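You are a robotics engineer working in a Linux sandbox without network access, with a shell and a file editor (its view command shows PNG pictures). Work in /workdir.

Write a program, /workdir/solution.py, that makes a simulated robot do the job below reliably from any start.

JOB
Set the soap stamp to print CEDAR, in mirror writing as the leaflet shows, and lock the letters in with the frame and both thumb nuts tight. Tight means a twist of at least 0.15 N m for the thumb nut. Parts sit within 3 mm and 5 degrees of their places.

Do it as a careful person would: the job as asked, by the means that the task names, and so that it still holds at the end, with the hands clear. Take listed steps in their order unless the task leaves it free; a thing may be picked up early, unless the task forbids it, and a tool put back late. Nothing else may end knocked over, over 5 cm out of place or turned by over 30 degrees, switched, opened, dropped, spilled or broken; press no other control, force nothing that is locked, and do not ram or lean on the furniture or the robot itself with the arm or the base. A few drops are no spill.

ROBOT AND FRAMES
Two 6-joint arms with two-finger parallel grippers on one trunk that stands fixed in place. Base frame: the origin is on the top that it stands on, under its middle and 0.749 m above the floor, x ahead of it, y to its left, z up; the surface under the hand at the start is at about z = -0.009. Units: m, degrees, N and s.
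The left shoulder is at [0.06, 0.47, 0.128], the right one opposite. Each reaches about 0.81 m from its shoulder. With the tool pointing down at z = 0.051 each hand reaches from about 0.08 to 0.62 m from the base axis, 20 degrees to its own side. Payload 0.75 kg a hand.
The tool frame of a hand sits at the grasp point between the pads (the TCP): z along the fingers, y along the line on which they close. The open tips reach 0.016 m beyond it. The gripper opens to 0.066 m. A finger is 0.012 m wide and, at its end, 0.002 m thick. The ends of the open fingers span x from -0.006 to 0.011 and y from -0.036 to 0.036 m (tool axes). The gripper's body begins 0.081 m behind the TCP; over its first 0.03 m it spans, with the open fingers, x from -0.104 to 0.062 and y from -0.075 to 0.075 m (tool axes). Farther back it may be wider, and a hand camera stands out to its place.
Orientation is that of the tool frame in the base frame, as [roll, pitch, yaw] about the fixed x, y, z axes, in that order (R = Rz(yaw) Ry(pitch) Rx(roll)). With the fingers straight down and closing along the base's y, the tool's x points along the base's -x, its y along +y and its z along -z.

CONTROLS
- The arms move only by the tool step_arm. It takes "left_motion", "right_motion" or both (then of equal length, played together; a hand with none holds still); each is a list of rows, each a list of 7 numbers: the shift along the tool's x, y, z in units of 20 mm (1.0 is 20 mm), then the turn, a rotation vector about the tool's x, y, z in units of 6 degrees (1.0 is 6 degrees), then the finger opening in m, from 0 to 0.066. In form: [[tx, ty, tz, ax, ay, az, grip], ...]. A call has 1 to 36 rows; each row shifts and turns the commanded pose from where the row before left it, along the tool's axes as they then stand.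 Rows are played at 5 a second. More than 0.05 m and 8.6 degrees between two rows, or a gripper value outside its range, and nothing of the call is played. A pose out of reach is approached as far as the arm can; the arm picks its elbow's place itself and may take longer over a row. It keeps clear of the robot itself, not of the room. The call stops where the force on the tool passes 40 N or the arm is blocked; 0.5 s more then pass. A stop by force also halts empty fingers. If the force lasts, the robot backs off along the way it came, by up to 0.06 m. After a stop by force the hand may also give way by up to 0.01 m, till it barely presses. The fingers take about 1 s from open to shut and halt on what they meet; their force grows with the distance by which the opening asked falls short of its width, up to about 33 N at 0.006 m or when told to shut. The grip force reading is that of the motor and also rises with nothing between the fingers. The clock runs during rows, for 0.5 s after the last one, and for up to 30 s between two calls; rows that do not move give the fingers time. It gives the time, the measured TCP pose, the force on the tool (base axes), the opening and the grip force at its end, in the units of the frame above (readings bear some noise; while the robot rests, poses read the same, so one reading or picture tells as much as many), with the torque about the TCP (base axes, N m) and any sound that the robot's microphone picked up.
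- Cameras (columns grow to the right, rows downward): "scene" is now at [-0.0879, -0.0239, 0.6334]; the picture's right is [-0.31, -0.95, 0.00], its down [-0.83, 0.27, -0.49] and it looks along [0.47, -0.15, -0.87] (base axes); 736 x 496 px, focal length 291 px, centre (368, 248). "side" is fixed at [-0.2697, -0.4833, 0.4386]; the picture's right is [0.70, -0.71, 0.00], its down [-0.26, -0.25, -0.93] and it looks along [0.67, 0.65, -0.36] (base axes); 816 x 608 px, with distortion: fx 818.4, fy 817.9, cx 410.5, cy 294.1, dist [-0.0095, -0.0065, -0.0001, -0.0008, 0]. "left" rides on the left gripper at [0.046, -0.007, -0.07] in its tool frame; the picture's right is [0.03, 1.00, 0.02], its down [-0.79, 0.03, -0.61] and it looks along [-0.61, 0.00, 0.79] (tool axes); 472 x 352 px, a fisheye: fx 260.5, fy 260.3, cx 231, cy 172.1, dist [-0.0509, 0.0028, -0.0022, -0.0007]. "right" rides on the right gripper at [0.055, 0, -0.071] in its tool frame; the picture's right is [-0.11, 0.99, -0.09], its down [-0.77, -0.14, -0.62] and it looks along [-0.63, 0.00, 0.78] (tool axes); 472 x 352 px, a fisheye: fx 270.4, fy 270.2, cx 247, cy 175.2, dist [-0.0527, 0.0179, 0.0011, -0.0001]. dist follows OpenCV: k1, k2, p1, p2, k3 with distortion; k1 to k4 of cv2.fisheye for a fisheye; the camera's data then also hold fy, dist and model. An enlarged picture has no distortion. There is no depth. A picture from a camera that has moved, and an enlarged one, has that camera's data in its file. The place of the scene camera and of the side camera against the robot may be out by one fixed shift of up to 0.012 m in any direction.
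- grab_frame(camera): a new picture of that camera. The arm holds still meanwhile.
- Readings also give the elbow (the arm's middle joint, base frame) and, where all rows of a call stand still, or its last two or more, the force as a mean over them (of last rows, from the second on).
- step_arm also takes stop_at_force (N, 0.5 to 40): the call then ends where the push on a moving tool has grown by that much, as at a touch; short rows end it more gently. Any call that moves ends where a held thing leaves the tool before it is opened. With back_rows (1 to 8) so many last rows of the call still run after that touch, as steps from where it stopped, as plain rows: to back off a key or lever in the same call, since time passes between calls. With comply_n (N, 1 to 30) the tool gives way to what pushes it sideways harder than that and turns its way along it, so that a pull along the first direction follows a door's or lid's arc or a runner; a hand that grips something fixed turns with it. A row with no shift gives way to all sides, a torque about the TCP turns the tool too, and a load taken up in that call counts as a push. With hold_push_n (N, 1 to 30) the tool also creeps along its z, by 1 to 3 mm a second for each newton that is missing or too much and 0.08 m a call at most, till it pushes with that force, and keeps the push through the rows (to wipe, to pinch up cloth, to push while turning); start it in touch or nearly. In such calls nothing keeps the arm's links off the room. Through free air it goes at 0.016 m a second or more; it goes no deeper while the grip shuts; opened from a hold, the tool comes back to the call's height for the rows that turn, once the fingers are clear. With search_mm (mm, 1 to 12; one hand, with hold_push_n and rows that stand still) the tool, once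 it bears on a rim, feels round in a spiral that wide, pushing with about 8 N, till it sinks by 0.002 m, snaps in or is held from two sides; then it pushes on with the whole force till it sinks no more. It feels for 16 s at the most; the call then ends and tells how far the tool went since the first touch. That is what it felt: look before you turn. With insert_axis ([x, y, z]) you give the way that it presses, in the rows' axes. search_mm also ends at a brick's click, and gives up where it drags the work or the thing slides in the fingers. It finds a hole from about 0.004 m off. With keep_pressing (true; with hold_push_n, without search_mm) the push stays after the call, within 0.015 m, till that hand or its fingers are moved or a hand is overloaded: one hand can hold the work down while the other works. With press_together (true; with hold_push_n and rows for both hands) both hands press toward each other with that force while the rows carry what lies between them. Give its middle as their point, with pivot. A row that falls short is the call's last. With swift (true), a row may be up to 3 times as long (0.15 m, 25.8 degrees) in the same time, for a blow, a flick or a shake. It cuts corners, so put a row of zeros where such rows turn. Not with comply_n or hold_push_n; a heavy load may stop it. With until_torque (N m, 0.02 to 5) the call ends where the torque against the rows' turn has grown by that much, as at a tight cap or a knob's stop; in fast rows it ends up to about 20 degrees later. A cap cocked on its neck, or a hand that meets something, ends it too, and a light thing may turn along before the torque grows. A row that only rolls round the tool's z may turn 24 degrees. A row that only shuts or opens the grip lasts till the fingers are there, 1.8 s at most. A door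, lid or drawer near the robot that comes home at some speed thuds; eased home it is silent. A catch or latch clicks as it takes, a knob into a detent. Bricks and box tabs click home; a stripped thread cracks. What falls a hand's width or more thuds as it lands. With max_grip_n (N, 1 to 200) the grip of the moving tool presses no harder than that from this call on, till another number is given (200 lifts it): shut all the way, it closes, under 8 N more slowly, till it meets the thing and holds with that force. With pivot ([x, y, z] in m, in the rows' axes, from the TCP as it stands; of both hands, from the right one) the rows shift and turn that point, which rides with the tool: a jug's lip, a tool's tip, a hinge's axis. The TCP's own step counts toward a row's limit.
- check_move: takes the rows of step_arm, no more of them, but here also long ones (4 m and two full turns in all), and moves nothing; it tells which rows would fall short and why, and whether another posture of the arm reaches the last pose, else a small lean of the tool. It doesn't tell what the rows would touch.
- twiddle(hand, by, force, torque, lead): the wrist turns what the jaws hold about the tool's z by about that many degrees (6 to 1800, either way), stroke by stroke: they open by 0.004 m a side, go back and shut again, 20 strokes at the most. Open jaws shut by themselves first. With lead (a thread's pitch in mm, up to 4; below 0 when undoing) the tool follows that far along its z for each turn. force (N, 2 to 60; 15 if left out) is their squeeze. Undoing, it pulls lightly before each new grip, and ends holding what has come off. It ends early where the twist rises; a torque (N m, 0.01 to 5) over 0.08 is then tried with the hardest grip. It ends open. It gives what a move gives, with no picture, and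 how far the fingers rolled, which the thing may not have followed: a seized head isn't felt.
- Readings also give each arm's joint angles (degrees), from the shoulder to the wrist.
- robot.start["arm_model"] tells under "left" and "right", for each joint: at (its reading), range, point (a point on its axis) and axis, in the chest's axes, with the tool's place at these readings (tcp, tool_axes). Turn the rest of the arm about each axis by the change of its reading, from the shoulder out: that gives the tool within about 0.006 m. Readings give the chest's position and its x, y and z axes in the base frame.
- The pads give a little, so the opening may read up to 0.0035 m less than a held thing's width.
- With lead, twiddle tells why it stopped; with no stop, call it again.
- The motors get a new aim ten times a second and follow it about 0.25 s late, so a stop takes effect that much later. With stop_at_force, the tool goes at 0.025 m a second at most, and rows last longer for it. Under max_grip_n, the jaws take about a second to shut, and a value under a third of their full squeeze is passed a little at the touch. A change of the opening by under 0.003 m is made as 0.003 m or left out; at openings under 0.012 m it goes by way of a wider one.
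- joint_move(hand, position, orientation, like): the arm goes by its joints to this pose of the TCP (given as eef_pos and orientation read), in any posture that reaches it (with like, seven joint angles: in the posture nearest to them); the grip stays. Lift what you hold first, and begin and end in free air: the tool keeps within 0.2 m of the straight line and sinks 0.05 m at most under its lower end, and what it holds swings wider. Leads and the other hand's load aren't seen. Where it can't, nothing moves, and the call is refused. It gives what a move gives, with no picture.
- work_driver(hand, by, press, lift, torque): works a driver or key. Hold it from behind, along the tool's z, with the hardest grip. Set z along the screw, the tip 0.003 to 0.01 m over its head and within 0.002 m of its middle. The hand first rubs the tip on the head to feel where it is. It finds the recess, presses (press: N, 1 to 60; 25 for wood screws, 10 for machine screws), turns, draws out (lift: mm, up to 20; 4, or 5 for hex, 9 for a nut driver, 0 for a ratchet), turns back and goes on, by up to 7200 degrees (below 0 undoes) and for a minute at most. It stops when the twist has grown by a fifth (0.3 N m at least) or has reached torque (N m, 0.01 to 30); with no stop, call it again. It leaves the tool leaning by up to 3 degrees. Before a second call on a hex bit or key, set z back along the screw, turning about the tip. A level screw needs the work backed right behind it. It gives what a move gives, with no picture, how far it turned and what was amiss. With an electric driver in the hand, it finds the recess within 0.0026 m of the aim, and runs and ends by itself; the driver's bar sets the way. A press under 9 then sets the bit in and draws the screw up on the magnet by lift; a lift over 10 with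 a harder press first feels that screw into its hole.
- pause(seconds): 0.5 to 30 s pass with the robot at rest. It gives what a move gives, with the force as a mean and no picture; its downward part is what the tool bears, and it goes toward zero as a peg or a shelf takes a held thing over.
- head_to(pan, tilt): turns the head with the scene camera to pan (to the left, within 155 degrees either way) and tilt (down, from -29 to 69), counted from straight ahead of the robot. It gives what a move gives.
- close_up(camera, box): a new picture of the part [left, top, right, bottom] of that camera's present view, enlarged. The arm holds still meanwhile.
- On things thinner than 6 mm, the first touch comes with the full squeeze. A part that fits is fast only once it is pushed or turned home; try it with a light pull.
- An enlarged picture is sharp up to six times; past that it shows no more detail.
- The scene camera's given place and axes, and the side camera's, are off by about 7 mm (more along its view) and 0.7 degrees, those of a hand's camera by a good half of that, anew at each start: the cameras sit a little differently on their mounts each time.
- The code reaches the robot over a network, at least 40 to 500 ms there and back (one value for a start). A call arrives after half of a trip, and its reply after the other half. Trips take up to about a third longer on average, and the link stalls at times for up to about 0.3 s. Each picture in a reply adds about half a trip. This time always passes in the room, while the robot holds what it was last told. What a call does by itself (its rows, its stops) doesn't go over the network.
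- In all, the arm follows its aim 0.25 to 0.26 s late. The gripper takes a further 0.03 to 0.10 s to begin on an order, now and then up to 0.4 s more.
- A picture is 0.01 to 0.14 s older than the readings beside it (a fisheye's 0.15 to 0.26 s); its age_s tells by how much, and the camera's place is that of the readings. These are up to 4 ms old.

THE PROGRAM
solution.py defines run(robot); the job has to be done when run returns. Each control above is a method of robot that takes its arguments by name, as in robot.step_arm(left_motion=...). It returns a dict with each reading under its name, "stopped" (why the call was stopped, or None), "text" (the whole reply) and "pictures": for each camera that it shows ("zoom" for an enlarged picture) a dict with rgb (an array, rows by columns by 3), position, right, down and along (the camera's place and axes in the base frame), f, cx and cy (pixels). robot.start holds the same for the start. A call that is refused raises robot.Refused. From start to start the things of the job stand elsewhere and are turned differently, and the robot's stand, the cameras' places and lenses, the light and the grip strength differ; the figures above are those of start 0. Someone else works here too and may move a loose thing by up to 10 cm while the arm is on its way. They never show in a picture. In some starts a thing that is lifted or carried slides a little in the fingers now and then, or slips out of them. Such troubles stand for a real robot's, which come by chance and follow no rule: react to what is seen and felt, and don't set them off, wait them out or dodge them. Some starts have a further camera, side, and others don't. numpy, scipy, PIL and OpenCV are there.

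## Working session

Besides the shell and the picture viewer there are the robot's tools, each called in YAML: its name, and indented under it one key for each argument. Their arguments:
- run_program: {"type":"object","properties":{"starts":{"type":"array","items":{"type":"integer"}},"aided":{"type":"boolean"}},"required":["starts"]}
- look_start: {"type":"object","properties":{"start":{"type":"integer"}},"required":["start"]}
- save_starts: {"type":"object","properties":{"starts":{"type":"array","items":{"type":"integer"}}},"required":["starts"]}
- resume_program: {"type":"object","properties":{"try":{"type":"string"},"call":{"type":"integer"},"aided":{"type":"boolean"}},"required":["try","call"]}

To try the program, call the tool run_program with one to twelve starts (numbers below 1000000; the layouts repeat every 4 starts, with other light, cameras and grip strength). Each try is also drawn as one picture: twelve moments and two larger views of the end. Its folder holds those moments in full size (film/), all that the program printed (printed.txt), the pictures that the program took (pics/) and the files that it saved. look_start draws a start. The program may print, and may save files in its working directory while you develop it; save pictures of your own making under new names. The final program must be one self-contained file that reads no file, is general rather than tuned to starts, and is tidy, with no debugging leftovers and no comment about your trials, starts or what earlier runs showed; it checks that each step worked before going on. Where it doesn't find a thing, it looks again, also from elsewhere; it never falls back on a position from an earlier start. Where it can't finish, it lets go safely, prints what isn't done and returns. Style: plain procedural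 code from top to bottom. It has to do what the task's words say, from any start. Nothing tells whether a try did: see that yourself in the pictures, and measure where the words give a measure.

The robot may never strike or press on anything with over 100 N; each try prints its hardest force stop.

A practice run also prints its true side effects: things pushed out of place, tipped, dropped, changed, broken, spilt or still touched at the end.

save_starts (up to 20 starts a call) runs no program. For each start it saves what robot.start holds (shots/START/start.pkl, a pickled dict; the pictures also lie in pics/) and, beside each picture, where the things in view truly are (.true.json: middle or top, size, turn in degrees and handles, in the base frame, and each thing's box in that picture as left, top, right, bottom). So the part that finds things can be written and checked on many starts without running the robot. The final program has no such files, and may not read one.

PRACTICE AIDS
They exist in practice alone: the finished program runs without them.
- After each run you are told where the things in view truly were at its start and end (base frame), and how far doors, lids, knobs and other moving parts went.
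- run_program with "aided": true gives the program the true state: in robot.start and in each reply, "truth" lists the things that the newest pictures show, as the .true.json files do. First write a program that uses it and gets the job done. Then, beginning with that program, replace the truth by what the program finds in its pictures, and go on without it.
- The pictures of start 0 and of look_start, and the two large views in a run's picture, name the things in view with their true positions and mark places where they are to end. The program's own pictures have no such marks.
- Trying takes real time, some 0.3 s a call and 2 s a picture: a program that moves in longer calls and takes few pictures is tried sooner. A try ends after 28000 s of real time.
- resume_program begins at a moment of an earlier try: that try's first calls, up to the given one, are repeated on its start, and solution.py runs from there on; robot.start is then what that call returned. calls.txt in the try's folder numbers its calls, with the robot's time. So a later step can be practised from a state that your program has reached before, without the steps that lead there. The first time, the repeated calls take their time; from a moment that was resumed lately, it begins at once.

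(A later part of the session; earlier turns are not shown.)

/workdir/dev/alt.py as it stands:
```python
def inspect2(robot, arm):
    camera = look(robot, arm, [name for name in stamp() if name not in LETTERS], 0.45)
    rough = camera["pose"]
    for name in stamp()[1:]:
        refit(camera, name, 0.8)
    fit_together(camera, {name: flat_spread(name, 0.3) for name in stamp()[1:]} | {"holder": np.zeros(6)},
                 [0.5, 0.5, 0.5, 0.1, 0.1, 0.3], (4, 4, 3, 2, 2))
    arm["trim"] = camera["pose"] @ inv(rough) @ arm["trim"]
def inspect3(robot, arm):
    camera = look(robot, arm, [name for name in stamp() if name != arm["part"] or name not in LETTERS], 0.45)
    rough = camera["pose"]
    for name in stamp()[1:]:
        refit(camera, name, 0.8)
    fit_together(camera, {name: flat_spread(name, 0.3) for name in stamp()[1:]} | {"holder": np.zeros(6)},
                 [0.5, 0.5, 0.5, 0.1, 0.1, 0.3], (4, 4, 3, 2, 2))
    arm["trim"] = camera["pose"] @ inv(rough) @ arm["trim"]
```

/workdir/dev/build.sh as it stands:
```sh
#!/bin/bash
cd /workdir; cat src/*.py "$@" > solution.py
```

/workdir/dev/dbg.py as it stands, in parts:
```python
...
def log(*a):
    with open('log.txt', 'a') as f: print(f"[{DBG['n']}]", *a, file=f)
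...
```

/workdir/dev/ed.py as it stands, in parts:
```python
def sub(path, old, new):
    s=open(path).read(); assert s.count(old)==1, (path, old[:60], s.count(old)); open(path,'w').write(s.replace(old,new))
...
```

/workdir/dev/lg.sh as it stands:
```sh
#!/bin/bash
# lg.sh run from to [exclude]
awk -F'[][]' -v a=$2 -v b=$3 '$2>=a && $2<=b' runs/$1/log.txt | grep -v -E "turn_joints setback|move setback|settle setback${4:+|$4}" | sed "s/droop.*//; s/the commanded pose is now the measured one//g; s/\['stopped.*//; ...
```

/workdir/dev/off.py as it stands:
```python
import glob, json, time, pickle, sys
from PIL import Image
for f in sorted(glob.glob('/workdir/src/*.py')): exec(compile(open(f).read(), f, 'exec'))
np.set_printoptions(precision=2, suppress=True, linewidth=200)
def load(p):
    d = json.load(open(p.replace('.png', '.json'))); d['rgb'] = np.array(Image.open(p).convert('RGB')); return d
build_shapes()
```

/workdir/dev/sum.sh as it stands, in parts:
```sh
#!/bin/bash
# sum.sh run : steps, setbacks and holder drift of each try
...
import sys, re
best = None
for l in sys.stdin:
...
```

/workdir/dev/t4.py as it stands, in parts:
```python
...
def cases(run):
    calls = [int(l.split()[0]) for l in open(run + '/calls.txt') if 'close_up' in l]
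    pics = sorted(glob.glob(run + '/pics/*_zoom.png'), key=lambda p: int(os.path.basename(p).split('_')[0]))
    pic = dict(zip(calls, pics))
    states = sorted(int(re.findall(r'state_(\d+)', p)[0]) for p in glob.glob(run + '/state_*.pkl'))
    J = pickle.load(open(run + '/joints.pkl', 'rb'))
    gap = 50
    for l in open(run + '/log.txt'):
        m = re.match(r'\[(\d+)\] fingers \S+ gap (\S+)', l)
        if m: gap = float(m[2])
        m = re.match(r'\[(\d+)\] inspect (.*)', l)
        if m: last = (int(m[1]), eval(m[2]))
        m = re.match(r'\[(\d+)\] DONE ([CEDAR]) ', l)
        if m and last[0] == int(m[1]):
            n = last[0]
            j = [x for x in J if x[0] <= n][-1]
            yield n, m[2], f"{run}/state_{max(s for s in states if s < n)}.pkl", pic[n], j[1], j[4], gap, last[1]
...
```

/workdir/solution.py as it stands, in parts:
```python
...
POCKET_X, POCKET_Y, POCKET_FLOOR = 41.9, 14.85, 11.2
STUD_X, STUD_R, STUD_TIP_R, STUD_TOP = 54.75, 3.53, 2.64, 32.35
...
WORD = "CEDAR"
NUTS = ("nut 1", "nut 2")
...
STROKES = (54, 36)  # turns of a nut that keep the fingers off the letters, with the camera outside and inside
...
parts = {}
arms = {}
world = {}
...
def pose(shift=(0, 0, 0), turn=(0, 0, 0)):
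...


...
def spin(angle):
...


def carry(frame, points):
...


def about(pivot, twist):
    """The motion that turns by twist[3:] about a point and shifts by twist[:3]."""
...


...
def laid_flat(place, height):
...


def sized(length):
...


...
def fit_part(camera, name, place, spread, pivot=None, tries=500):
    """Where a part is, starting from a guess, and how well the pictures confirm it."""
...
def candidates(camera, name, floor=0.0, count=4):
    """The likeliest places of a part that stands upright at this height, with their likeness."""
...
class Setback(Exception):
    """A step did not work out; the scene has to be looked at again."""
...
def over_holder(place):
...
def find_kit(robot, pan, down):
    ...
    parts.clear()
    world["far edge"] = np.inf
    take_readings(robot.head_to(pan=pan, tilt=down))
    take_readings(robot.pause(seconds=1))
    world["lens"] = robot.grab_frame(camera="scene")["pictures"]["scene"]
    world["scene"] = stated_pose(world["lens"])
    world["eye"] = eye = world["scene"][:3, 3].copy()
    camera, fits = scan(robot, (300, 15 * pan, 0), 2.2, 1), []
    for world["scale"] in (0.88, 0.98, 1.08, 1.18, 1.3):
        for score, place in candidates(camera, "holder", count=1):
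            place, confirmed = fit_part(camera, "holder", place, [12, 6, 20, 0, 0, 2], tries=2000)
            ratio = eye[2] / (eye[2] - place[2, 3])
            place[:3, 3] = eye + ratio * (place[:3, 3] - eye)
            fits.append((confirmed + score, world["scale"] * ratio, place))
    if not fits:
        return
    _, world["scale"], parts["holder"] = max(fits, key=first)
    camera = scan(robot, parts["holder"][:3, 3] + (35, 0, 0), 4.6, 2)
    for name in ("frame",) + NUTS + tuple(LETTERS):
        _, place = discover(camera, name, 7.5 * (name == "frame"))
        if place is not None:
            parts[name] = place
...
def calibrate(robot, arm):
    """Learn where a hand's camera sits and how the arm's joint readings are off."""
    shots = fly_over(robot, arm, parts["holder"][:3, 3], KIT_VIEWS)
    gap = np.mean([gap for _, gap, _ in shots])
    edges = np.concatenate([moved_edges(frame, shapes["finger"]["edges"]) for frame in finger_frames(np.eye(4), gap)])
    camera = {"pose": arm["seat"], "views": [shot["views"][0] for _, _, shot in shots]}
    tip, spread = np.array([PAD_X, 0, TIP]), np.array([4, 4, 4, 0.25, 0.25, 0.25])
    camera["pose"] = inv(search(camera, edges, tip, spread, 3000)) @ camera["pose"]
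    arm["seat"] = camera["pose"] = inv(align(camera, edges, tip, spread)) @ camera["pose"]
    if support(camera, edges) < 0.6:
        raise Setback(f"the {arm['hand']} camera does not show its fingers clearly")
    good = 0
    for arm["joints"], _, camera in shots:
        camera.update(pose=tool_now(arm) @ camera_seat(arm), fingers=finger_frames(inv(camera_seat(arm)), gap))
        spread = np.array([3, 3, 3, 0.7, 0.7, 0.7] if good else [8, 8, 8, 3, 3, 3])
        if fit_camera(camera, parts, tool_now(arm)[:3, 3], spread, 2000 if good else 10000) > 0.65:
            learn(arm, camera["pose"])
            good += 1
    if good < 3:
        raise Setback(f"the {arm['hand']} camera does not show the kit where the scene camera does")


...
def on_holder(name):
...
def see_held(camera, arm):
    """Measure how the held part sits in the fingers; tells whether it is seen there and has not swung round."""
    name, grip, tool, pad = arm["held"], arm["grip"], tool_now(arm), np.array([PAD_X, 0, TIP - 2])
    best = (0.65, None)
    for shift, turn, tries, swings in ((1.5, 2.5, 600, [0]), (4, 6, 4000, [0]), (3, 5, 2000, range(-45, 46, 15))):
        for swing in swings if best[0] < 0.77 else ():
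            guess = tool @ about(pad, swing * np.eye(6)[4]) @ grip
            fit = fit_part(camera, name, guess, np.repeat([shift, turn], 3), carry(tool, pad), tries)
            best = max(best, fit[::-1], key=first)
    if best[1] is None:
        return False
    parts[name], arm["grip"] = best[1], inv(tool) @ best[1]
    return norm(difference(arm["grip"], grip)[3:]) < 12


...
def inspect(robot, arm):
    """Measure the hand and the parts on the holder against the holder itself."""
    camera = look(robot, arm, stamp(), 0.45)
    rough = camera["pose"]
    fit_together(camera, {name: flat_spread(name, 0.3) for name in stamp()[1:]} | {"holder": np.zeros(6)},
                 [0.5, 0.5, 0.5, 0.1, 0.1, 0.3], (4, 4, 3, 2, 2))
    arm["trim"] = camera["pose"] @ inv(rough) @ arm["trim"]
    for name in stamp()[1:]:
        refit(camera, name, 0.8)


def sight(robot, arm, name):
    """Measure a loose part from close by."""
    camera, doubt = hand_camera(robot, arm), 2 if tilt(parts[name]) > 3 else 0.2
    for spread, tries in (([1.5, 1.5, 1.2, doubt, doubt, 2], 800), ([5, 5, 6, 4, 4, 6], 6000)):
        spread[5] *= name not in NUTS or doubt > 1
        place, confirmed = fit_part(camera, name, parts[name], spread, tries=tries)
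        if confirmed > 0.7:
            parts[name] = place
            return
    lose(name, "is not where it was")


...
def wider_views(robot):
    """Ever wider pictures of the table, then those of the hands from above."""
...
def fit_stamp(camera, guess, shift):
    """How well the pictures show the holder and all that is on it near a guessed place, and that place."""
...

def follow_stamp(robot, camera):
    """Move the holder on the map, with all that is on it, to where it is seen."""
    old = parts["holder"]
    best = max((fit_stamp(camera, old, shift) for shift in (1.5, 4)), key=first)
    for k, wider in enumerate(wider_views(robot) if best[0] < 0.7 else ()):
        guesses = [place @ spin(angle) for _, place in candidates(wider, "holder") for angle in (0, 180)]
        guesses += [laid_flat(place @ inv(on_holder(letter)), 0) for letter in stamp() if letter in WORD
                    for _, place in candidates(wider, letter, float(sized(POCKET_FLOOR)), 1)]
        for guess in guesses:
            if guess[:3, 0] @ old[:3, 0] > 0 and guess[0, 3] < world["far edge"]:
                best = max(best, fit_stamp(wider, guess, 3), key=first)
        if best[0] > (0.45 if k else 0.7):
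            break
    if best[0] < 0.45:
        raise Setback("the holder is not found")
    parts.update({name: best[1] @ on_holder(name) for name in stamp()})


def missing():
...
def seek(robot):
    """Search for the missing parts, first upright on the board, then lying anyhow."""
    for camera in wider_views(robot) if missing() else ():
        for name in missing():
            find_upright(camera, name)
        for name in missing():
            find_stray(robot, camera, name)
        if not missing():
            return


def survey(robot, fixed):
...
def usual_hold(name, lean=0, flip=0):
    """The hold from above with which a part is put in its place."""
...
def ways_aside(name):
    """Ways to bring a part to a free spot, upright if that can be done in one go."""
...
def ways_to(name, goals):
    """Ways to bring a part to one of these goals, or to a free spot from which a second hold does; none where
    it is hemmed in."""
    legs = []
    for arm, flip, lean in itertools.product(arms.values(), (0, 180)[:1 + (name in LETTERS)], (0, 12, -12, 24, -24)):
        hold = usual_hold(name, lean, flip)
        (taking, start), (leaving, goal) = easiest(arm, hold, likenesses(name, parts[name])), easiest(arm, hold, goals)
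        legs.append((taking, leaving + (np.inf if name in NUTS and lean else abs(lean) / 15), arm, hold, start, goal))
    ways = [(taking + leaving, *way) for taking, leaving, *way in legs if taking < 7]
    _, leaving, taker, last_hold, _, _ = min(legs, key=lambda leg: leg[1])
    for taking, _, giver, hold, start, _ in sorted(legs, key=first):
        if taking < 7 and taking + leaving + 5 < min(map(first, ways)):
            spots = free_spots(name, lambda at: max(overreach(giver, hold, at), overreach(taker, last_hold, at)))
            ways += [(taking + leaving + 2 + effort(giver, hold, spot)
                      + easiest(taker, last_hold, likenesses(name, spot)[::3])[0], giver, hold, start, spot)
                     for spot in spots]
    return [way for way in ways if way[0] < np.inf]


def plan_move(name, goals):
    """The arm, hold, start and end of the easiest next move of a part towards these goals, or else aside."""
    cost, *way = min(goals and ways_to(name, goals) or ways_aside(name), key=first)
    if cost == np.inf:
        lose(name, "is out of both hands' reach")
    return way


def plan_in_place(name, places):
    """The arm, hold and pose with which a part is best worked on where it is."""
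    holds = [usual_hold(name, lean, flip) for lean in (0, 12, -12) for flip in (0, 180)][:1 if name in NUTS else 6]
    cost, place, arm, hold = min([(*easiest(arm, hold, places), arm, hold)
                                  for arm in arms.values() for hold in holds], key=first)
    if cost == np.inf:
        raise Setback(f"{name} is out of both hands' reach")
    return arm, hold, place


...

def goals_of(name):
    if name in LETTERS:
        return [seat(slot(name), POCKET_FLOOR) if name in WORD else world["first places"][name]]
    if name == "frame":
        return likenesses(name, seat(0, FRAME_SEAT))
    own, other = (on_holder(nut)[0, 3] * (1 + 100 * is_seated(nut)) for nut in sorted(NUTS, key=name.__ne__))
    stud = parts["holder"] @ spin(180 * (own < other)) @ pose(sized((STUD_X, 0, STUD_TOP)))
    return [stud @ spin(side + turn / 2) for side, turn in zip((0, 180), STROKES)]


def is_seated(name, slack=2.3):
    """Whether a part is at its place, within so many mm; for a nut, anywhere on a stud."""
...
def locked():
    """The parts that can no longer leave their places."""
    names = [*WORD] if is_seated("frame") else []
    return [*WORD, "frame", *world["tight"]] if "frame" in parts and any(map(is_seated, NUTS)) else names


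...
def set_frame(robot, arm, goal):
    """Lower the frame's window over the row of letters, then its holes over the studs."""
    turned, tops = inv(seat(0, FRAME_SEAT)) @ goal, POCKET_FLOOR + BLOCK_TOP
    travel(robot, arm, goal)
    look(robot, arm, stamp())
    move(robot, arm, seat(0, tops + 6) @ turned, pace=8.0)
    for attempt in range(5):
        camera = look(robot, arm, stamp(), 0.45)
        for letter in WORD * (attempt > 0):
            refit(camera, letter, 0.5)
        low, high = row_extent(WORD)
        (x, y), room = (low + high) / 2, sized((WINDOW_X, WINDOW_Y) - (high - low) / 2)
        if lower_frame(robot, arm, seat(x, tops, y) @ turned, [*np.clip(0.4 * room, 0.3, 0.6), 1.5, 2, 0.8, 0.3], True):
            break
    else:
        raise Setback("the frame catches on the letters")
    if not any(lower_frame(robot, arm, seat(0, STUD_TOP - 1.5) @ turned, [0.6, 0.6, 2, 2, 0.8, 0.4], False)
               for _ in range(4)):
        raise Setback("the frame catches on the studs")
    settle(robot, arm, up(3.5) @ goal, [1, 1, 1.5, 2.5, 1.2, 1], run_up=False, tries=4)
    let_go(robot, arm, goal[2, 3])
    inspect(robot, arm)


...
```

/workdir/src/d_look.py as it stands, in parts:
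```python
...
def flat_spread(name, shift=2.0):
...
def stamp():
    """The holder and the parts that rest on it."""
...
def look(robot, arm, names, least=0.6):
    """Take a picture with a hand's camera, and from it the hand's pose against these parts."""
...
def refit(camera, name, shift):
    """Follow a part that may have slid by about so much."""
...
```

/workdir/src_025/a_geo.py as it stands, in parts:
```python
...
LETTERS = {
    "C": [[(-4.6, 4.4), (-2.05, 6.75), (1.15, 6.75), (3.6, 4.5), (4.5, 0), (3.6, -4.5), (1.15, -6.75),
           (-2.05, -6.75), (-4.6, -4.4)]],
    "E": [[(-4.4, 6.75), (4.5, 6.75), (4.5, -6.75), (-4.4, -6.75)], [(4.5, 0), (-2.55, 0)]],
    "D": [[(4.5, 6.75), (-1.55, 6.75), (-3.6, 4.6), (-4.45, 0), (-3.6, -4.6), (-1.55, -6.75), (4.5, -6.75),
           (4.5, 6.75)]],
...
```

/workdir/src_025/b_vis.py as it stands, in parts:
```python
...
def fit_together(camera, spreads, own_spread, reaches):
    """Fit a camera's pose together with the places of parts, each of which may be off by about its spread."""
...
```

```bash
cd /workdir && sed -i 's/^    gap = 50$/    gap, last = 50, (0,)/' dev/t4.py && cat >> dev/alt.py <<'EOF'
def inspect4(robot, arm):
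    camera = look(robot, arm, [name for name in stamp() if name not in LETTERS], 0.45)
    for name in stamp()[1:] * 2:
        refit(camera, name, 1.0)
def inspect5(robot, arm):
    camera = look(robot, arm, [name for name in stamp() if name not in LETTERS], 0.45)
    rough = camera["pose"]
    for name in stamp()[1:]:
        refit(camera, name, 1.5)
    fit_together(camera, {name: flat_spread(name, 0.5) for name in stamp()[1:]} | {"holder": np.zeros(6)},
                 [0.5, 0.5, 0.5, 0.1, 0.1, 0.3], (4, 4, 3, 2, 2))
    arm["trim"] = camera["pose"] @ inv(rough) @ arm["trim"]
    for name in stamp()[1:]:
        refit(camera, name, 0.8)
EOF
(time python3 dev/t4.py inspect,inspect2,inspect4,inspect5 runs/025_start4[2-7]) > /tmp/a.txt 2>&1 &
python3 dev/t4.py inspect,inspect2,inspect4,inspect5 runs/025_start4[89] runs/025_start5* > /tmp/b.txt 2>&1; wait; cat /tmp/a.txt /tmp/b.txt
```

```text
start42 85 C right [38.21] 0.91 0.89 [[0.0, 1.0, 0.0], [0.0, 0.0, 0.0], [0.0, 0.0, 0.0], [0.0, 0.0, 0.0]]
start42 155 D left [38.6  19.08  0.41] 1.0 0.97 [[0.1, 0.0, 1.1], [0.0, 0.0, 0.0], [0.0, 0.0, 0.0], [0.0, 0.0, 0.0]]
start43 118 C left [38.1] 0.93 0.9 [[0.0, 0.8, 1.6], [0.1, 0.1, 0.1], [0.1, 0.0, 0.1], [0.1, 0.1, 0.1]]
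start44 103 E left [38.4  18.17] 1.0 0.97 [[0.2, 0.0, 0.8], [0.0, 0.1, 0.0], [0.1, 0.1, 0.1], [0.0, 0.0, 0.0]]
start45 95 E left [33.72 16.6 ] 1.0 0.98 [[0.1, 0.1, 0.4], [0.9, 0.0, 0.9], [0.9, 0.9, 1.0], [0.9, 0.9, 0.9]]
start46 98 C right [37.87] 0.95 0.93 [[0.0, 0.0, 0.8], [0.1, 0.1, 0.1], [0.1, 0.1, 0.0], [0.1, 0.1, 0.1]]
start46 132 E left [37.79 19.14] 0.99 0.94 [[0.0, 1.4, 1.3], [0.1, 0.1, 0.2], [0.3, 0.2, 0.2], [0.1, 0.1, 0.1]]
start46 225 D left [38.99 19.6   1.13] 0.99 0.94 [[0.2, 1.1, 0.2], [0.1, 0.1, 0.1], [0.0, 0.1, 0.0], [0.1, 0.1, 0.1]]
start46 250 C left [38.87 19.    0.1 ] 0.98 0.87 [[1.9, 1.4, 2.0], [0.1, 0.1, 0.1], [0.0, 0.0, 0.1], [0.1, 0.1, 0.1]]
start46 273 C left [38.86 18.9   0.01] 0.97 0.9 [[0.7, 0.8, 0.8], [0.0, 0.0, 0.0], [0.1, 0.2, 0.1], [0.0, 0.0, 0.0]]
start46 305 A left [ 38.46  19.81   0.8  -20.03] 0.96 0.92 [[0.2, 0.9, 0.0], [0.2, 0.2, 0.2], [0.2, 0.2, 0.3], [0.2, 0.2, 0.2]]
start46 327 D left [ 39.04  19.99  -3.02 -22.46] 0.98 0.93 [[3.9, 3.9, 2.5], [0.0, 5.8, 0.0], [0.1, 5.5, 0.1], [0.0, 5.9, 0.0]]
start46 350 C left [ 36.46  18.82  -2.81 -19.61] 0.97 0.96 [[2.4, 2.8, 2.8], [0.0, 4.1, 0.0], [1.8, 1.1, 1.1], [1.9, 1.9, 1.8]]
start46 430 R left [ 38.46  19.6    0.5  -18.21 -38.39] 0.99 0.94 [[0.0, 0.1, 0.9], [0.2, 0.2, 0.3], [0.2, 0.2, 0.2], [0.3, 0.3, 0.3]]
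start47 61 C left [37.24] 0.99 0.91 [[0.1, 1.7, 0.8], [0.0, 0.0, 0.0], [0.0, 0.0, 0.0], [0.0, 0.0, 0.0]]
[[ 3. 10. 11.]
 [ 1.  2.  1.]
 [ 2.  3.  2.]
 [ 2.  3.  2.]] [55.83 37.23 35.43 47.45]

real	3m0.961s
user	2m55.083s
sys	0m1.421s
start48 102 E left [36.73 17.27] 1.0 0.97 [[0.9, 0.5, 0.0], [0.3, 0.2, 0.2], [0.3, 0.4, 0.3], [0.2, 0.2, 0.2]]
start48 143 D right [37.35 18.75  0.27] 1.0 0.98 [[0.6, 0.8, 0.9], [0.0, 0.0, 0.0], [0.0, 0.0, 0.0], [0.0, 0.0, 0.0]]
start49 134 C left [33.49] 0.99 0.94 [[0.2, 0.2, 2.1], [0.0, 0.0, 0.0], [0.0, 0.0, 0.0], [0.0, 0.0, 0.0]]
start50 103 E left [38.59 19.84] 1.0 0.93 [[0.2, 0.0, 1.0], [0.3, 0.2, 0.2], [0.3, 0.3, 0.2], [0.2, 0.2, 0.2]]
start51 64 C left [37.97] 0.97 0.92 [[0.1, 0.6, 1.7], [0.0, 0.0, 0.0], [0.0, 0.0, 0.0], [0.0, 0.0, 0.0]]
start51 120 E right [38.26 19.72] 0.95 0.97 [[0.0, 0.2, 0.1], [0.3, 0.3, 0.3], [0.3, 0.3, 0.8], [0.3, 0.8, 0.8]]
start52 101 E left [36.69 18.47] 0.99 0.95 [[0.0, 2.0, 1.4], [0.2, 1.3, 0.2], [1.3, 0.2, 1.3], [0.1, 1.2, 0.2]]
start52 142 D right [38.01 19.46  1.23] 1.0 0.98 [[1.0, 0.6, 1.0], [0.1, 0.0, 0.0], [0.0, 0.0, 0.1], [0.0, 0.0, 0.0]]
start53 62 C left [32.02] 1.0 0.92 [[0.4, 2.3, 0.0], [0.3, 0.3, 0.3], [0.3, 0.3, 0.3], [0.3, 0.3, 0.3]]
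start53 98 E left [33.41 16.85] 1.0 0.98 [[0.2, 0.4, 1.2], [0.0, 0.1, 0.0], [0.0, 0.0, 0.1], [0.0, 0.0, 0.0]]
[[2. 3. 7.]
 [0. 1. 0.]
 [1. 0. 2.]
 [0. 2. 1.]] [43.76 34.37 32.2  44.81]
```

```bash
cd /workdir && cat dev/ed.py && cat > /tmp/e.py <<'EOF'
exec(open('/workdir/dev/ed.py').read())
sub(D, '''    camera = look(robot, arm, stamp(), 0.45)
    rough = camera["pose"]
    fit_together(camera, {name: flat_spread(name, 0.3) for name in stamp()[1:]} | {"holder": np.zeros(6)},
                 [0.5, 0.5, 0.5, 0.1, 0.1, 0.3], (4, 4, 3, 2, 2))
    arm["trim"] = camera["pose"] @ inv(rough) @ arm["trim"]
    for name in stamp()[1:]:
        refit(camera, name, 0.8)
''', '''    camera = look(robot, arm, [name for name in stamp() if name not in LETTERS], 0.45)
    rough = camera["pose"]
    for name in stamp()[1:]:
        refit(camera, name, 0.8)
    fit_together(camera, {name: flat_spread(name, 0.3) for name in stamp()[1:]} | {"holder": np.zeros(6)},
                 [0.5, 0.5, 0.5, 0.1, 0.1, 0.3], (4, 4, 3, 2, 2))
    arm["trim"] = camera["pose"] @ inv(rough) @ arm["trim"]
''')
sub(D, '''    for world["scale"] in (0.88, 0.98, 1.08, 1.18, 1.3):
        for score''', '''    for scale in (0.88, 0.98, 1.08, 1.18, 1.3):
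        world["scale"] = scale
        for score''')
sub(D, 'fits.append((confirmed + score, world["scale"] * ratio, place))', 'fits.append((confirmed + score, scale * ratio, place))')
sub(D, '''    for arm["joints"], _, camera in shots:
''', '''    for joints, _, camera in shots:
        arm["joints"] = joints
''')
sub(D, '''        for swing in swings if best[0] < 0.77 else ():
            guess = tool @ about(pad, swing * np.eye(6)[4]) @ grip
            fit = fit_part(camera, name, guess, np.repeat([shift, turn], 3), carry(tool, pad), tries)
            best = max(best, fit[::-1], key=first)
''', '''        for swing in swings:
            guess = tool @ about(pad, swing * np.eye(6)[4]) @ grip
            place, confirmed = fit_part(camera, name, guess, np.repeat([shift, turn], 3), carry(tool, pad), tries)
            best = max(best, (confirmed, place), key=first)
        if best[0] > 0.77:
            break
''')
sub(D, '''        spread[5] *= name not in NUTS or doubt > 1
''', '''        if name in NUTS and doubt < 1:
            spread[5] = 0
''')
sub(D, '''def follow_stamp(robot, camera):
    """Move the holder on the map, with all that is on it, to where it is seen."""
    old = parts["holder"]
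    best = max((fit_stamp(camera, old, shift) for shift in (1.5, 4)), key=first)
    for k, wider in enumerate(wider_views(robot) if best[0] < 0.7 else ()):
        guesses = [place @ spin(angle) for _, place in candidates(wider, "holder") for angle in (0, 180)]
        guesses += [laid_flat(place @ inv(on_holder(letter)), 0) for letter in stamp() if letter in WORD
                    for _, place in candidates(wider, letter, float(sized(POCKET_FLOOR)), 1)]
        for guess in guesses:
            if guess[:3, 0] @ old[:3, 0] > 0 and guess[0, 3] < world["far edge"]:
                best = max(best, fit_stamp(wider, guess, 3), key=first)
        if best[0] > (0.45 if k else 0.7):
            break
    if best[0] < 0.45:
        raise Setback("the holder is not found")
    parts.update({name: best[1] @ on_holder(name) for name in stamp()})
''', '''def seek_stamp(robot, best):
    """Search the table for a better fit of the holder than this one."""
    for k, camera in enumerate(wider_views(robot)):
        guesses = [place @ spin(angle) for _, place in candidates(camera, "holder") for angle in (0, 180)]
        guesses += [laid_flat(place @ inv(on_holder(letter)), 0) for letter in stamp() if letter in WORD
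                    for _, place in candidates(camera, letter, float(sized(POCKET_FLOOR)), 1)]
        for guess in guesses:
            if guess[:3, 0] @ parts["holder"][:3, 0] > 0 and guess[0, 3] < world["far edge"]:
                best = max(best, fit_stamp(camera, guess, 3), key=first)
        if best[0] > (0.45 if k else 0.7):
            return best
    raise Setback("the holder is not found")


def follow_stamp(robot, camera):
    """Move the holder on the map, with all that is on it, to where it is seen."""
    best = max((fit_stamp(camera, parts["holder"], shift) for shift in (1.5, 4)), key=first)
    if best[0] < 0.7:
        best = seek_stamp(robot, best)
    parts.update({name: best[1] @ on_holder(name) for name in stamp()})
''')
sub(D, '''    for camera in wider_views(robot) if missing() else ():
''', '''    if not missing():
        return
    for camera in wider_views(robot):
''')
sub(E, '''    legs = []
    for arm, flip, lean in itertools.product(arms.values(), (0, 180)[:1 + (name in LETTERS)], (0, 12, -12, 24, -24)):''',
'''    legs, flips = [], (0, 180) if name in LETTERS else (0,)
    for arm, flip, lean in itertools.product(arms.values(), flips, (0, 12, -12, 24, -24)):''')
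sub(E, '''    cost, *way = min(goals and ways_to(name, goals) or ways_aside(name), key=first)
''', '''    ways = ways_to(name, goals) if goals else []
    cost, *way = min(ways or ways_aside(name), key=first)
''')
sub(E, '''    holds = [usual_hold(name, lean, flip) for lean in (0, 12, -12) for flip in (0, 180)][:1 if name in NUTS else 6]
''', '''    turns = [(0, 0)] if name in NUTS else itertools.product((0, 12, -12), (0, 180))
    holds = [usual_hold(name, lean, flip) for lean, flip in turns]
''')
sub(F, '''def goals_of(name):
''', '''def stud_for(nut):
    """The top of the stud that a nut is on, else of the free one, else of that on its side."""
    other, = set(NUTS) - {nut}
    own_x, other_x = on_holder(nut)[0, 3], on_holder(other)[0, 3]
    side = own_x if is_seated(nut) else -other_x if is_seated(other) else own_x - other_x
    return parts["holder"] @ spin(0 if side > 0 else 180) @ pose(sized((STUD_X, 0, STUD_TOP)))


def goals_of(name):
''')
sub(F, '''    own, other = (on_holder(nut)[0, 3] * (1 + 100 * is_seated(nut)) for nut in sorted(NUTS, key=name.__ne__))
    stud = parts["holder"] @ spin(180 * (own < other)) @ pose(sized((STUD_X, 0, STUD_TOP)))
    return [stud @ spin(side + turn / 2) for side, turn in zip((0, 180), STROKES)]
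''', '''    return [stud_for(name) @ spin(side + turn / 2) for side, turn in zip((0, 180), STROKES)]
''')
sub(F, '''    names = [*WORD] if is_seated("frame") else []
    return [*WORD, "frame", *world["tight"]] if "frame" in parts and any(map(is_seated, NUTS)) else names
''', '''    if "frame" in parts and any(map(is_seated, NUTS)):
        return [*WORD, "frame", *world["tight"]]
    return [*WORD] if is_seated("frame") else []
''')
sub(F, '''        for letter in WORD * (attempt > 0):
            refit(camera, letter, 0.5)
''', '''        if attempt:
            for letter in WORD:
                refit(camera, letter, 0.5)
''')
EOF
python3 /tmp/e.py && dev/build.sh && python3 dev/lint.py | grep -v "unused local"; wc -l solution.py; awk 'length > 120' solution.py; grep -h Setback runs/02[345]_*/printed.txt | sort | uniq -c | sort -rn
```

```text
def sub(path, old, new):
    s=open(path).read(); assert s.count(old)==1, (path, old[:60], s.count(old)); open(path,'w').write(s.replace(old,new))
def between(path, a, b, new):
    s=open(path).read(); i=s.index(a); j=s.index(b,i) if b else len(s); open(path,'w').write(s[:i]+new+s[j:])
A,B,C,D,E,F=['src/'+n+'.py' for n in 'a_geo b_vis c_arm d_look e_plan f_job'.split()]
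unused globals set()
1900 lines
1899 solution.py
      3 Setback: frame slipped out of the fingers
      3 Setback: R slipped out of the fingers
      3 Setback: C slipped out of the fingers
      3 Setback: C is not where it was
      3 Setback: A slipped out of the fingers
      2 Setback: holder is not where it was
      2 Setback: R is not seen in the fingers
      2 Setback: E is not where it was
      1 Setback: nut 2 is not where it was
      1 Setback: nut 2 does not sit right in the fingers
      1 Setback: nut 1 is not where it was
      1 Setback: not all parts were found
      1 Setback: E slipped out of the fingers
      1 Setback: D slipped out of the fingers
      1 Setback: D is not seen in the fingers
      1 Setback: C does not sit right in the fingers
      1 Setback: A is not where it was
```

```bash
cd /workdir && cat > dev/inject.py <<'EOF'


INJ = {'C': (-20, 60, 10), 'D': (15, -30, -8), 'frame': (10, 12, 3), 'nut 2': (-15, -70, 20)}
_close_on = close_on
def close_on(robot, arm):
    _close_on(robot, arm)
    if arm['part'] in INJ and not over_holder(parts[arm['part']]):
        x, y, a = INJ.pop(arm['part'])
        M = about(parts['holder'][:3, 3], np.array([x, y, 0, 0, 0, a]))
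        parts.update({k: M @ parts[k] for k in stamp()}); log('INJECT moved holder', x, y, a)
_get_ready = get_ready
def get_ready(robot, attempt):
    _get_ready(robot, attempt)
    world['first places']['T'] = world['first places']['T'] @ spin(27); log('INJECT spun T')
_effort = effort
def effort(arm, hold, place):
    y = place[1, 3] - parts['holder'][1, 3]
    if hold['part'] in 'EA' and over_holder(place) and (arm['hand'] == 'left') == (world['first places'][hold['part']][1, 3] > parts['holder'][1, 3]): return np.inf
    if hold['part'] in 'EA' and norm((place - world['first places'][hold['part']])[:2, 3]) < 15 and (arm['hand'] == 'left') != (y > 0): return np.inf
    return _effort(arm, hold, place)
EOF
dev/build.sh dev/dbg.py dev/inject.py; python3 -c "import ast;ast.parse(open('solution.py').read())"
```

```text
(no output)
```

run_program:
  starts: [54,55,56,57]

```text
start 54: the program ran to its end; ended at 1495 s after 822 calls; force stops 0; side effects: none; picture: runs/026_start54/film.png
truly, at the start (base frame, m): stamp type holder middle [0.228, 0.082, 0.021], turned -78.0 degrees; letter r block middle [0.25, -0.029, 0.02], turned -24.0 degrees; letter a block middle [0.213, 0.232, 0.02], turned -156.0 degrees; letter d block middle [0.24, -0.075, 0.02], turned 151.0 degrees; letter e block middle [0.287, 0.282, 0.02], turned -45.0 degrees; letter c block middle [0.316, -0.037, 0.02], turned -34.0 degrees; keeper frame middle [0.335, 0.1, 0.013], turned -92.0 degrees; thumb nut middle [0.347, 0.241, 0.009], turned 154.0 degrees; thumb nut middle [0.385, -0.041, 0.009], turned -154.0 degrees; letter t block middle [0.277, 0.228, 0.02], turned -84.0 degrees; letter l block middle [0.201, 0.276, 0.02], turned -84.0 degrees; leaflet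 middle [0.541, 0.176, 0.127], turned -85.0 degrees; soap stamp kit board middle [0.283, 0.093, 0.002], turned -84.0 degrees; letter m block middle [0.311, -0.095, 0.02], turned -84.0 degrees
truly, at the end (base frame, m): stamp type holder middle [0.229, 0.081, 0.021], turned -79.0 degrees; letter r block middle [0.222, 0.118, 0.033], turned -78.0 degrees; letter a block middle [0.225, 0.099, 0.033], turned -78.0 degrees; letter d block middle [0.229, 0.081, 0.033], turned -79.0 degrees; letter e block middle [0.233, 0.062, 0.033], turned -79.0 degrees; letter c block middle [0.237, 0.044, 0.033], turned -79.0 degrees; keeper frame middle [0.229, 0.081, 0.029], turned -79.0 degrees; thumb nut middle [0.216, 0.145, 0.038], turned 46.0 degrees; thumb nut middle [0.242, 0.018, 0.038], turned -6.0 degrees; letter l block middle [0.201, 0.276, 0.02], turned -84.0 degrees; letter t block middle [0.275, 0.231, 0.02], turned -57.0 degrees; letter m block middle [0.311, -0.095, 0.02], turned -84.0 degrees; leaflet middle [0.541, 0.176, 0.127], turned -85.0 degrees; soap stamp kit board middle [0.283, 0.092, 0.002], turned -84.0 degrees
Setback: a pose is out of the right arm's reach
Setback: holder is not where it was
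Setback: the frame catches on the letters
Setback: holder is not where it was
The stamp is set to CEDAR, with the frame on and both nuts tight.
calls 822 real 1252 cpu 112

start 55: the simulator could not run this start; take another

start 56: the simulator could not run this start; take another

start 57: the program ran to its end; ended at 988 s after 594 calls; force stops 0; side effects: none; picture: runs/026_start57/film.png
truly, at the start (base frame, m): stamp type holder middle [0.253, 0.128, 0.021], turned -98.0 degrees; letter r block middle [0.272, -0.016, 0.019], turned 74.0 degrees; letter a block middle [0.244, 0.229, 0.019], turned 59.0 degrees; letter d block middle [0.306, 0.287, 0.019], turned 2.0 degrees; letter e block middle [0.267, -0.052, 0.019], turned -21.0 degrees; letter c block middle [0.348, 0.012, 0.019], turned -168.0 degrees; keeper frame middle [0.357, 0.129, 0.014], turned 89.0 degrees; thumb nut middle [0.353, 0.283, 0.009], turned -70.0 degrees; thumb nut middle [0.408, 0.011, 0.009], turned -127.0 degrees; letter m block middle [0.344, -0.05, 0.019], turned -83.0 degrees; letter t block middle [0.308, 0.249, 0.019], turned -83.0 degrees; letter l block middle [0.23, 0.292, 0.019], turned -83.0 degrees; soap stamp kit board middle [0.314, 0.124, 0.003], turned -83.0 degrees; leaflet middle [0.597, 0.15, 0.128], turned -89.0 degrees
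truly, at the end (base frame, m): stamp type holder middle [0.253, 0.128, 0.021], turned -98.0 degrees; letter r block middle [0.258, 0.161, 0.031], turned -99.0 degrees; letter a block middle [0.256, 0.145, 0.031], turned -99.0 degrees; letter d block middle [0.253, 0.128, 0.031], turned -100.0 degrees; letter e block middle [0.251, 0.112, 0.031], turned -99.0 degrees; letter c block middle [0.248, 0.094, 0.031], turned -98.0 degrees; keeper frame middle [0.237, 0.119, 0.045], turned 81.0 degrees; thumb nut middle [0.353, 0.283, 0.009], turned -70.0 degrees; thumb nut middle [0.408, 0.011, 0.009], turned -127.0 degrees; letter l block middle [0.23, 0.292, 0.019], turned -83.0 degrees; letter t block middle [0.305, 0.249, 0.019], turned -56.0 degrees; soap stamp kit board middle [0.314, 0.124, 0.003], turned -83.0 degrees; letter m block middle [0.344, -0.05, 0.019], turned -83.0 degrees; leaflet middle [0.597, 0.15, 0.128], turned -89.0 degrees
Setback: holder is not where it was
Setback: holder is not where it was
Setback: frame slipped out of the fingers
Setback: the left arm was stopped: stopped in row 28 (left hand): the arm was blocked; the commanded pose is now the measured one
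Setback: the left arm was stopped: stopped in row 5 (left hand): the arm was blocked (hand on something outside); the commanded pose is now the measured one
Setback: the left arm was stopped: stopped in row 27 (left hand): the arm was blocked; the commanded pose is now the measured one
Setback: the left arm was stopped: stopped in row 3 (left hand): the arm was blocked; the commanded pose is now the measured one
Setback: the left arm was stopped: stopped in row 4 (left hand): the arm was blocked; the commanded pose is now the measured one
Setback: the left arm was stopped: stopped in row 28 (left hand): the arm was blocked; the commanded pose is now the measured one
Setback: the left arm was stopped: stopped in row 4 (left hand): the arm was blocked; the commanded pose is now the measured one
Not done: frame, nut 1, nut 2
calls 594 real 838 cpu 201
```

```bash
cd /workdir && dev/sum.sh 026 | cut -c1-400; grep -n -E "INJECT|PLAN|do_step setback|STRAY|UPRIGHT" runs/026_start57/log.txt | cut -c1-220
```

```text
54: T?:20 do_ste@71 (0.99 63.2 -2.5 -10.0) C:36 E?:22 E:33 do_ste@229 (0.84 -30.7 -13.7 8.0) D:27 A?:20 A:49 R:31 LOWER@444 LOWER@456 LOWER@464 LOWER@473 LOWER@486 do_ste@486 (0.94 9.0 -12.4 -3.0) frame:33 nut1:112 do_ste@683 (0.9 -52.7 48.6 -19.7) nut2:102 
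55: T?:20 do_ste@72 (0.99 60.2 19.3 -10.0) C:33 do_ste@143 E?:21 E:34 do_ste@233 (0.96 -24.1 -23.4 8.0) D:37 A?:20 A?:21 A?:20 A?:20 A?:20 A?:20 A?:20 A?:20 A?:20 A?:22 A?:22 A?:20 A?:20 A?:20 A?:20 A?:20 A?:20 A?:20 A?:20 
56: T?:24 do_ste@76 (0.99 57.4 26.6 -10.0) do_ste@106 C:33 E?:18 E:38 do_ste@237 (0.97 -21.1 -26.2 7.9) D:39 A?:19 A:28 R:41 LOWER@448 LOWER@457 LOWER@464 LOWER@472 LOWER@488 do_ste@488 (0.96 13.8 -6.7 -3.0) frame:39 nut1:90 do_ste@666 (0.9 -68.8 19.2 -20.0) 
57: T?:20 do_ste@70 (0.79 60.5 18.3 -10.0) C:27 E?:20 E:33 do_ste@211 (0.87 -24.5 -22.9 8.0) D:32 A?:20 A:35 R:41 LOWER@410 do_ste@421 survey@483 clear_@484 survey@532 clear_@533 clear_@534 survey@591 clear_@592 
10:[28] INJECT spun T
14:[30] PLAN T left goals 1 w 19.9 from [301.52 249.95   0.  ] tilt 0 head 97 lean 0 to [301.58 249.99   0.  ] tilt 0 head 124 lean 0
40:[58] UPRIGHT T [298.96 249.72   0.     0.     0.   -55.57]
43:[58] PLAN C left goals 1 w 19.9 from [341.34  15.52   0.  ] tilt 0 head 12 lean 0 to [242.98  97.21  11.42] tilt 0 head 82 lean 0
53:[65] INJECT moved holder -20 60 10
60:[70] do_step setback holder is not where it was
66:[84] UPRIGHT A [238.47 230.16   0.     0.     0.    59.09]
81:[102] UPRIGHT C [ 229.01   29.31    0.     -0.     -0.   -150.  ]
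84:[102] PLAN C left goals 1 w 19.9 from [229.01  29.31   0.  ] tilt 0 head 30 lean 0 to [242.98  97.22  11.42] tilt 0 head 82 lean 0
124:[133] PLAN E right goals 1 w 19.9 from [262.25 -48.39   0.  ] tilt 0 head -20 lean 0 to [300.26  26.03   0.  ] tilt 0 head -60 lean 0
150:[161] UPRIGHT E [298.47  25.17   0.     0.     0.   -60.2 ]
153:[161] PLAN E left goals 1 w 19.9 from [298.47  25.17   0.  ] tilt 0 head 120 lean 0 to [245.31 113.47  11.42] tilt 0 head 82 lean 0
193:[198] PLAN D left goals 1 w 19.9 from [300.26 286.64   0.  ] tilt 0 head -178 lean 0 to [247.7  129.57  11.42] tilt 0 head 82 lean 0
203:[206] INJECT moved holder 15 -30 -8
210:[211] do_step setback holder is not where it was
229:[239] UPRIGHT D [ 229.94   28.98    0.     -0.     -0.   -150.28]
232:[239] PLAN D left goals 1 w 19.9 from [229.94  28.98   0.  ] tilt 0 head 30 lean 0 to [247.7  129.57  11.42] tilt 0 head 82 lean 0
272:[275] PLAN A left goals 1 w 19.9 from [238.46 230.14   0.  ] tilt 0 head 59 lean 0 to [230.26  26.03   0.  ] tilt 0 head -30 lean 0
298:[303] UPRIGHT A [231.55  26.53   0.     0.     0.   -29.64]
301:[303] PLAN A right goals 1 w 19.9 from [231.55  26.53   0.  ] tilt 0 head -30 lean 24 to [250.09 145.76  11.42] tilt 0 head -98 lean 24
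341:[342] PLAN R left goals 1 w 19.9 from [266.51 -12.73   0.  ] tilt 0 head -106 lean 0 to [252.5  162.13  11.42] tilt 0 head 82 lean 0
381:[387] PLAN frame left goals 2 w 40.1 from [350.49 130.22   8.05] tilt 0 head 89 lean 0 to [247.63 129.06  20.8 ] tilt 0 head 82 lean 0
394:[396] INJECT moved holder 10 12 3
417:[421] do_step setback frame slipped out of the fingers
438:[456] UPRIGHT frame None
443:[464] STRAY frame False [] [] supports [0.44, 0.43, 0.49, 0.48] 6
447:[472] STRAY frame False [] [] supports [0.13, 0.09, 0.18, 0.17] 7
450:[481] UPRIGHT frame None
466:[505] UPRIGHT frame None
471:[513] STRAY frame False [] [] supports [0.42, 0.4, 0.45, 0.39] 6
475:[521] STRAY frame False [] [] supports [0.13, 0.13, 0.3, 0.3] 7
478:[530] UPRIGHT frame None
508:[564] UPRIGHT frame None
513:[572] STRAY frame False [] [] supports [0.33, 0.4, 0.46, 0.44] 6
517:[580] STRAY frame False [] [] supports [0.14, 0.14, 0.17, 0.18] 7
520:[589] UPRIGHT frame None
```

View /workdir/runs/026_start57/film.png

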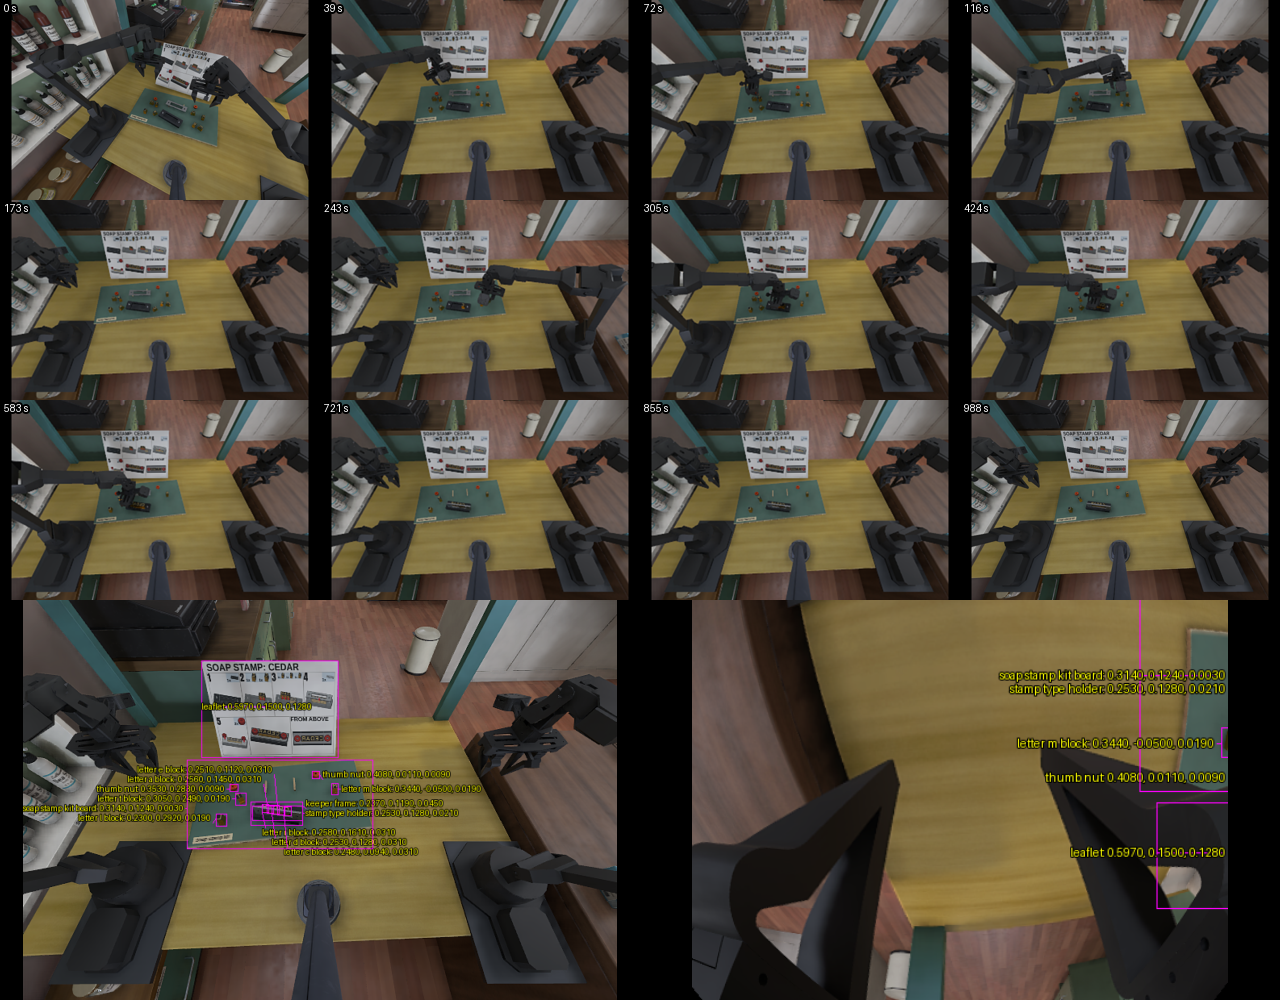

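```bash
cd /workdir && dev/lg.sh 026_start57 396 492 "turn_joints|heave" | cut -c1-170; tail -3 runs/026_start55/calls.txt runs/026_start56/calls.txt; cat runs/026_start5[56]/printed.txt
```

```text
[396] fingers 0 gap 40.0 22.4
[396] INJECT moved holder 10 12 3
[397] move [ 1.12 1.54 -0.61 0.1 -0.08 -0.02] 
[398] move [ 1.08 1.23 -1.01 0.15 -0.03 -0.42] 
[399] move [ 0.95 0.48 -0.84 -0.02 -0. 0.05] 
[400] move [-3.75 -1.66 2.34 -0.37 0.73 0.25] 
[401] grip True [-0.81 0.02 1.42 0.11 0.16 0.18]
[401] look holder 0.69 trim [10.21 11.61 -1.64 -0.26 -0.12 2.99] held 0.94 [ 5.04 1.57 54.02 0.4 -1.13 0.42]
[402] move [ 0.67 0.21 -0.98 0.09 -0.58 -0.16] 
[403] grip True [-0.84 0.01 1.43 0.01 0.12 0.17]
[403] look holder 0.9 trim [10.54 11.18 -1.48 -0.36 -0.12 2.96] held 0.97 [12.05 -9.03 44.82 0.04 0.52 -3.2 ]
[405] settle 2 calls 0.96 [-0.62 -0.06 3.05 0.45 0.2 0.1 ]
[408] sink 3 4.52 [14.8 -8.24 40.53 -0.54 0.17 -2.95] [-2.6, 5.3, 17.6]
[409] grip True [-0.7 -0.13 2.54 -3.03 0.13 0.42]
[410] LOWER False [-1.45 -0.77 5.49 -2.61 0.12 0.25] [-39.43 -10.12 40.42 10.08]
[411] grip True [-0.72 -0.14 2.56 -3.17 0.19 0.42]
[411] look holder 0.9 trim [10.66 11.32 -1.63 -0.35 -0.19 2.91] held 0.95 [14.78 -8.17 44.85 2.8 -0.23 -2.8 ]
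[411] refit A 0.75 [-15.57 0.29 11.42 0.15]
[416] settle 5 calls 0.61 [-0.73 -0.33 2.79 -1.46 0.67 0.08]
[419] sink 3 -4.71 [12.46 -7.67 31.3 0.69 0.56 -2.54] [0.6, 1.3, 4.3]
[420] grip False [ -0.95 -1.95 10.7 -26.24 -3.71 -0.59]
[421] step_arm stopped in row 6 (left hand): the held thing left the tool; 
[421] lower_frame setback frame slipped out of the fingers
[421] do_step setback frame slipped out of the fingers
[422] fingers 35.6 gap 35.6 0.1
[423] move [-1.29 -4.98 6.87 -0.55 0.6 0.39] 
[424] move [-0.47 -2.57 3.67 -0.6 0.57 0.13] 
[428] stamp 0.29 [-2.44 -5.14 0.63]
[428] stamp 0.44 [12.72 -8.84 -3.03]
[432] stamp 0.4 [29.17 -9.75 -3.08]
[442] move [-0.02 0.46 -0.59 -0.25 -0.13 -0.26] 
[444] move [ 0.13 1.35 -5.52 -0.6 -0.98 0.12] 
[446] move [ 1.52 0.67 2.02 -0.75 0.32 0.07] 
[448] move [-0.63 0.98 1.26 -0.21 -0.13 -0.23] 
[450] stamp 0.0 [178.18 248.08 45.37]
[450] stamp 0.0 [128.23 207.54 30.37]
[450] stamp 0.0 [ 70.5 173.45 30.37]
[450] stamp 0.23 [ 21.13 151.85 83.3 ]
[450] stamp 0.8 [11.39 -9.71 -3.08]
[450] stamp 0.8 [11.38 -9.71 -3.09]
[450] stamp 0.8 [11.4 -9.71 -3.08]
[450] stamp 0.8 [11.39 -9.71 -3.08]
[456] discover frame 0.0
[456] discover frame 0.0
[456] UPRIGHT frame None
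[456] PATCHES frame [(0.2, array([506., -14., 15.])), (0.19, array([619., 350., 15.])), (0.14, array([503., 316., 15.])), (0.12, array([502., 198., 15.]))]
[458] move [-0.4 -4.55 -1.42 0.77 0.28 -0.2 ] 
[460] move [ 0.48 -0.51 3.07 -0.15 0.33 -0.14] 
[462] move [ 0.72 1.16 -3.56 -0.08 0.35 0.21] 
[464] STRAY frame False [] [] supports [0.44, 0.43, 0.49, 0.48] 6
[466] move [ 2.09 0.66 0.33 -0.19 0.28 -0.13] 
[468] move [-0.74 -0.3 0.28 0.21 -0.09 0.23] 
[470] move [ 1.51 1.35 -0.8 -0.22 0.17 -0.07] 
[472] STRAY frame False [] [] supports [0.13, 0.09, 0.18, 0.17] 7
[481] discover frame 0.0
[481] discover frame 0.0
[481] UPRIGHT frame None
[481] PATCHES frame [(0.35, array([383., 738., 15.])), (0.27, array([504., 6., 15.])), (0.17, array([504., -12., 15.])), (0.15, array([643., -16., 15.]))]
[483] step_arm stopped in row 28 (left hand): the arm was blocked; ['the left wrist leant on something, up to 20 N', 'stopped in row 28 (left hand): the arm was blocked; 
[483] seek setback the left arm was stopped: stopped in row 28 (left hand): the arm was blocked; 
[483] survey setback the left arm was stopped: stopped in row 28 (left hand): the arm was blocked; 
[484] step_arm stopped in row 5 (left hand): the arm was blocked (hand on something outside); ['the left wrist leant on something, up to 11 N', 'stopped in row 5 (left ha
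[484] clear_hands setback the left arm was stopped: stopped in row 5 (left hand): the arm was blocked (hand on something outside); 
[488] stamp 0.43 [1.02 0.91 0.03]
[488] stamp 0.43 [1.04 0.91 0.03]
[492] stamp 0.39 [17.78 0.92 0.01]
Setback: holder is not where it was
Setback: E is not where it was
Setback: holder is not where it was
Setback: holder is not where it was
Setback: C is not where it was
Setback: holder is not where it was
Setback: the frame catches on the letters
Setback: holder is not where it wastail: option used in invalid context -- 3
```

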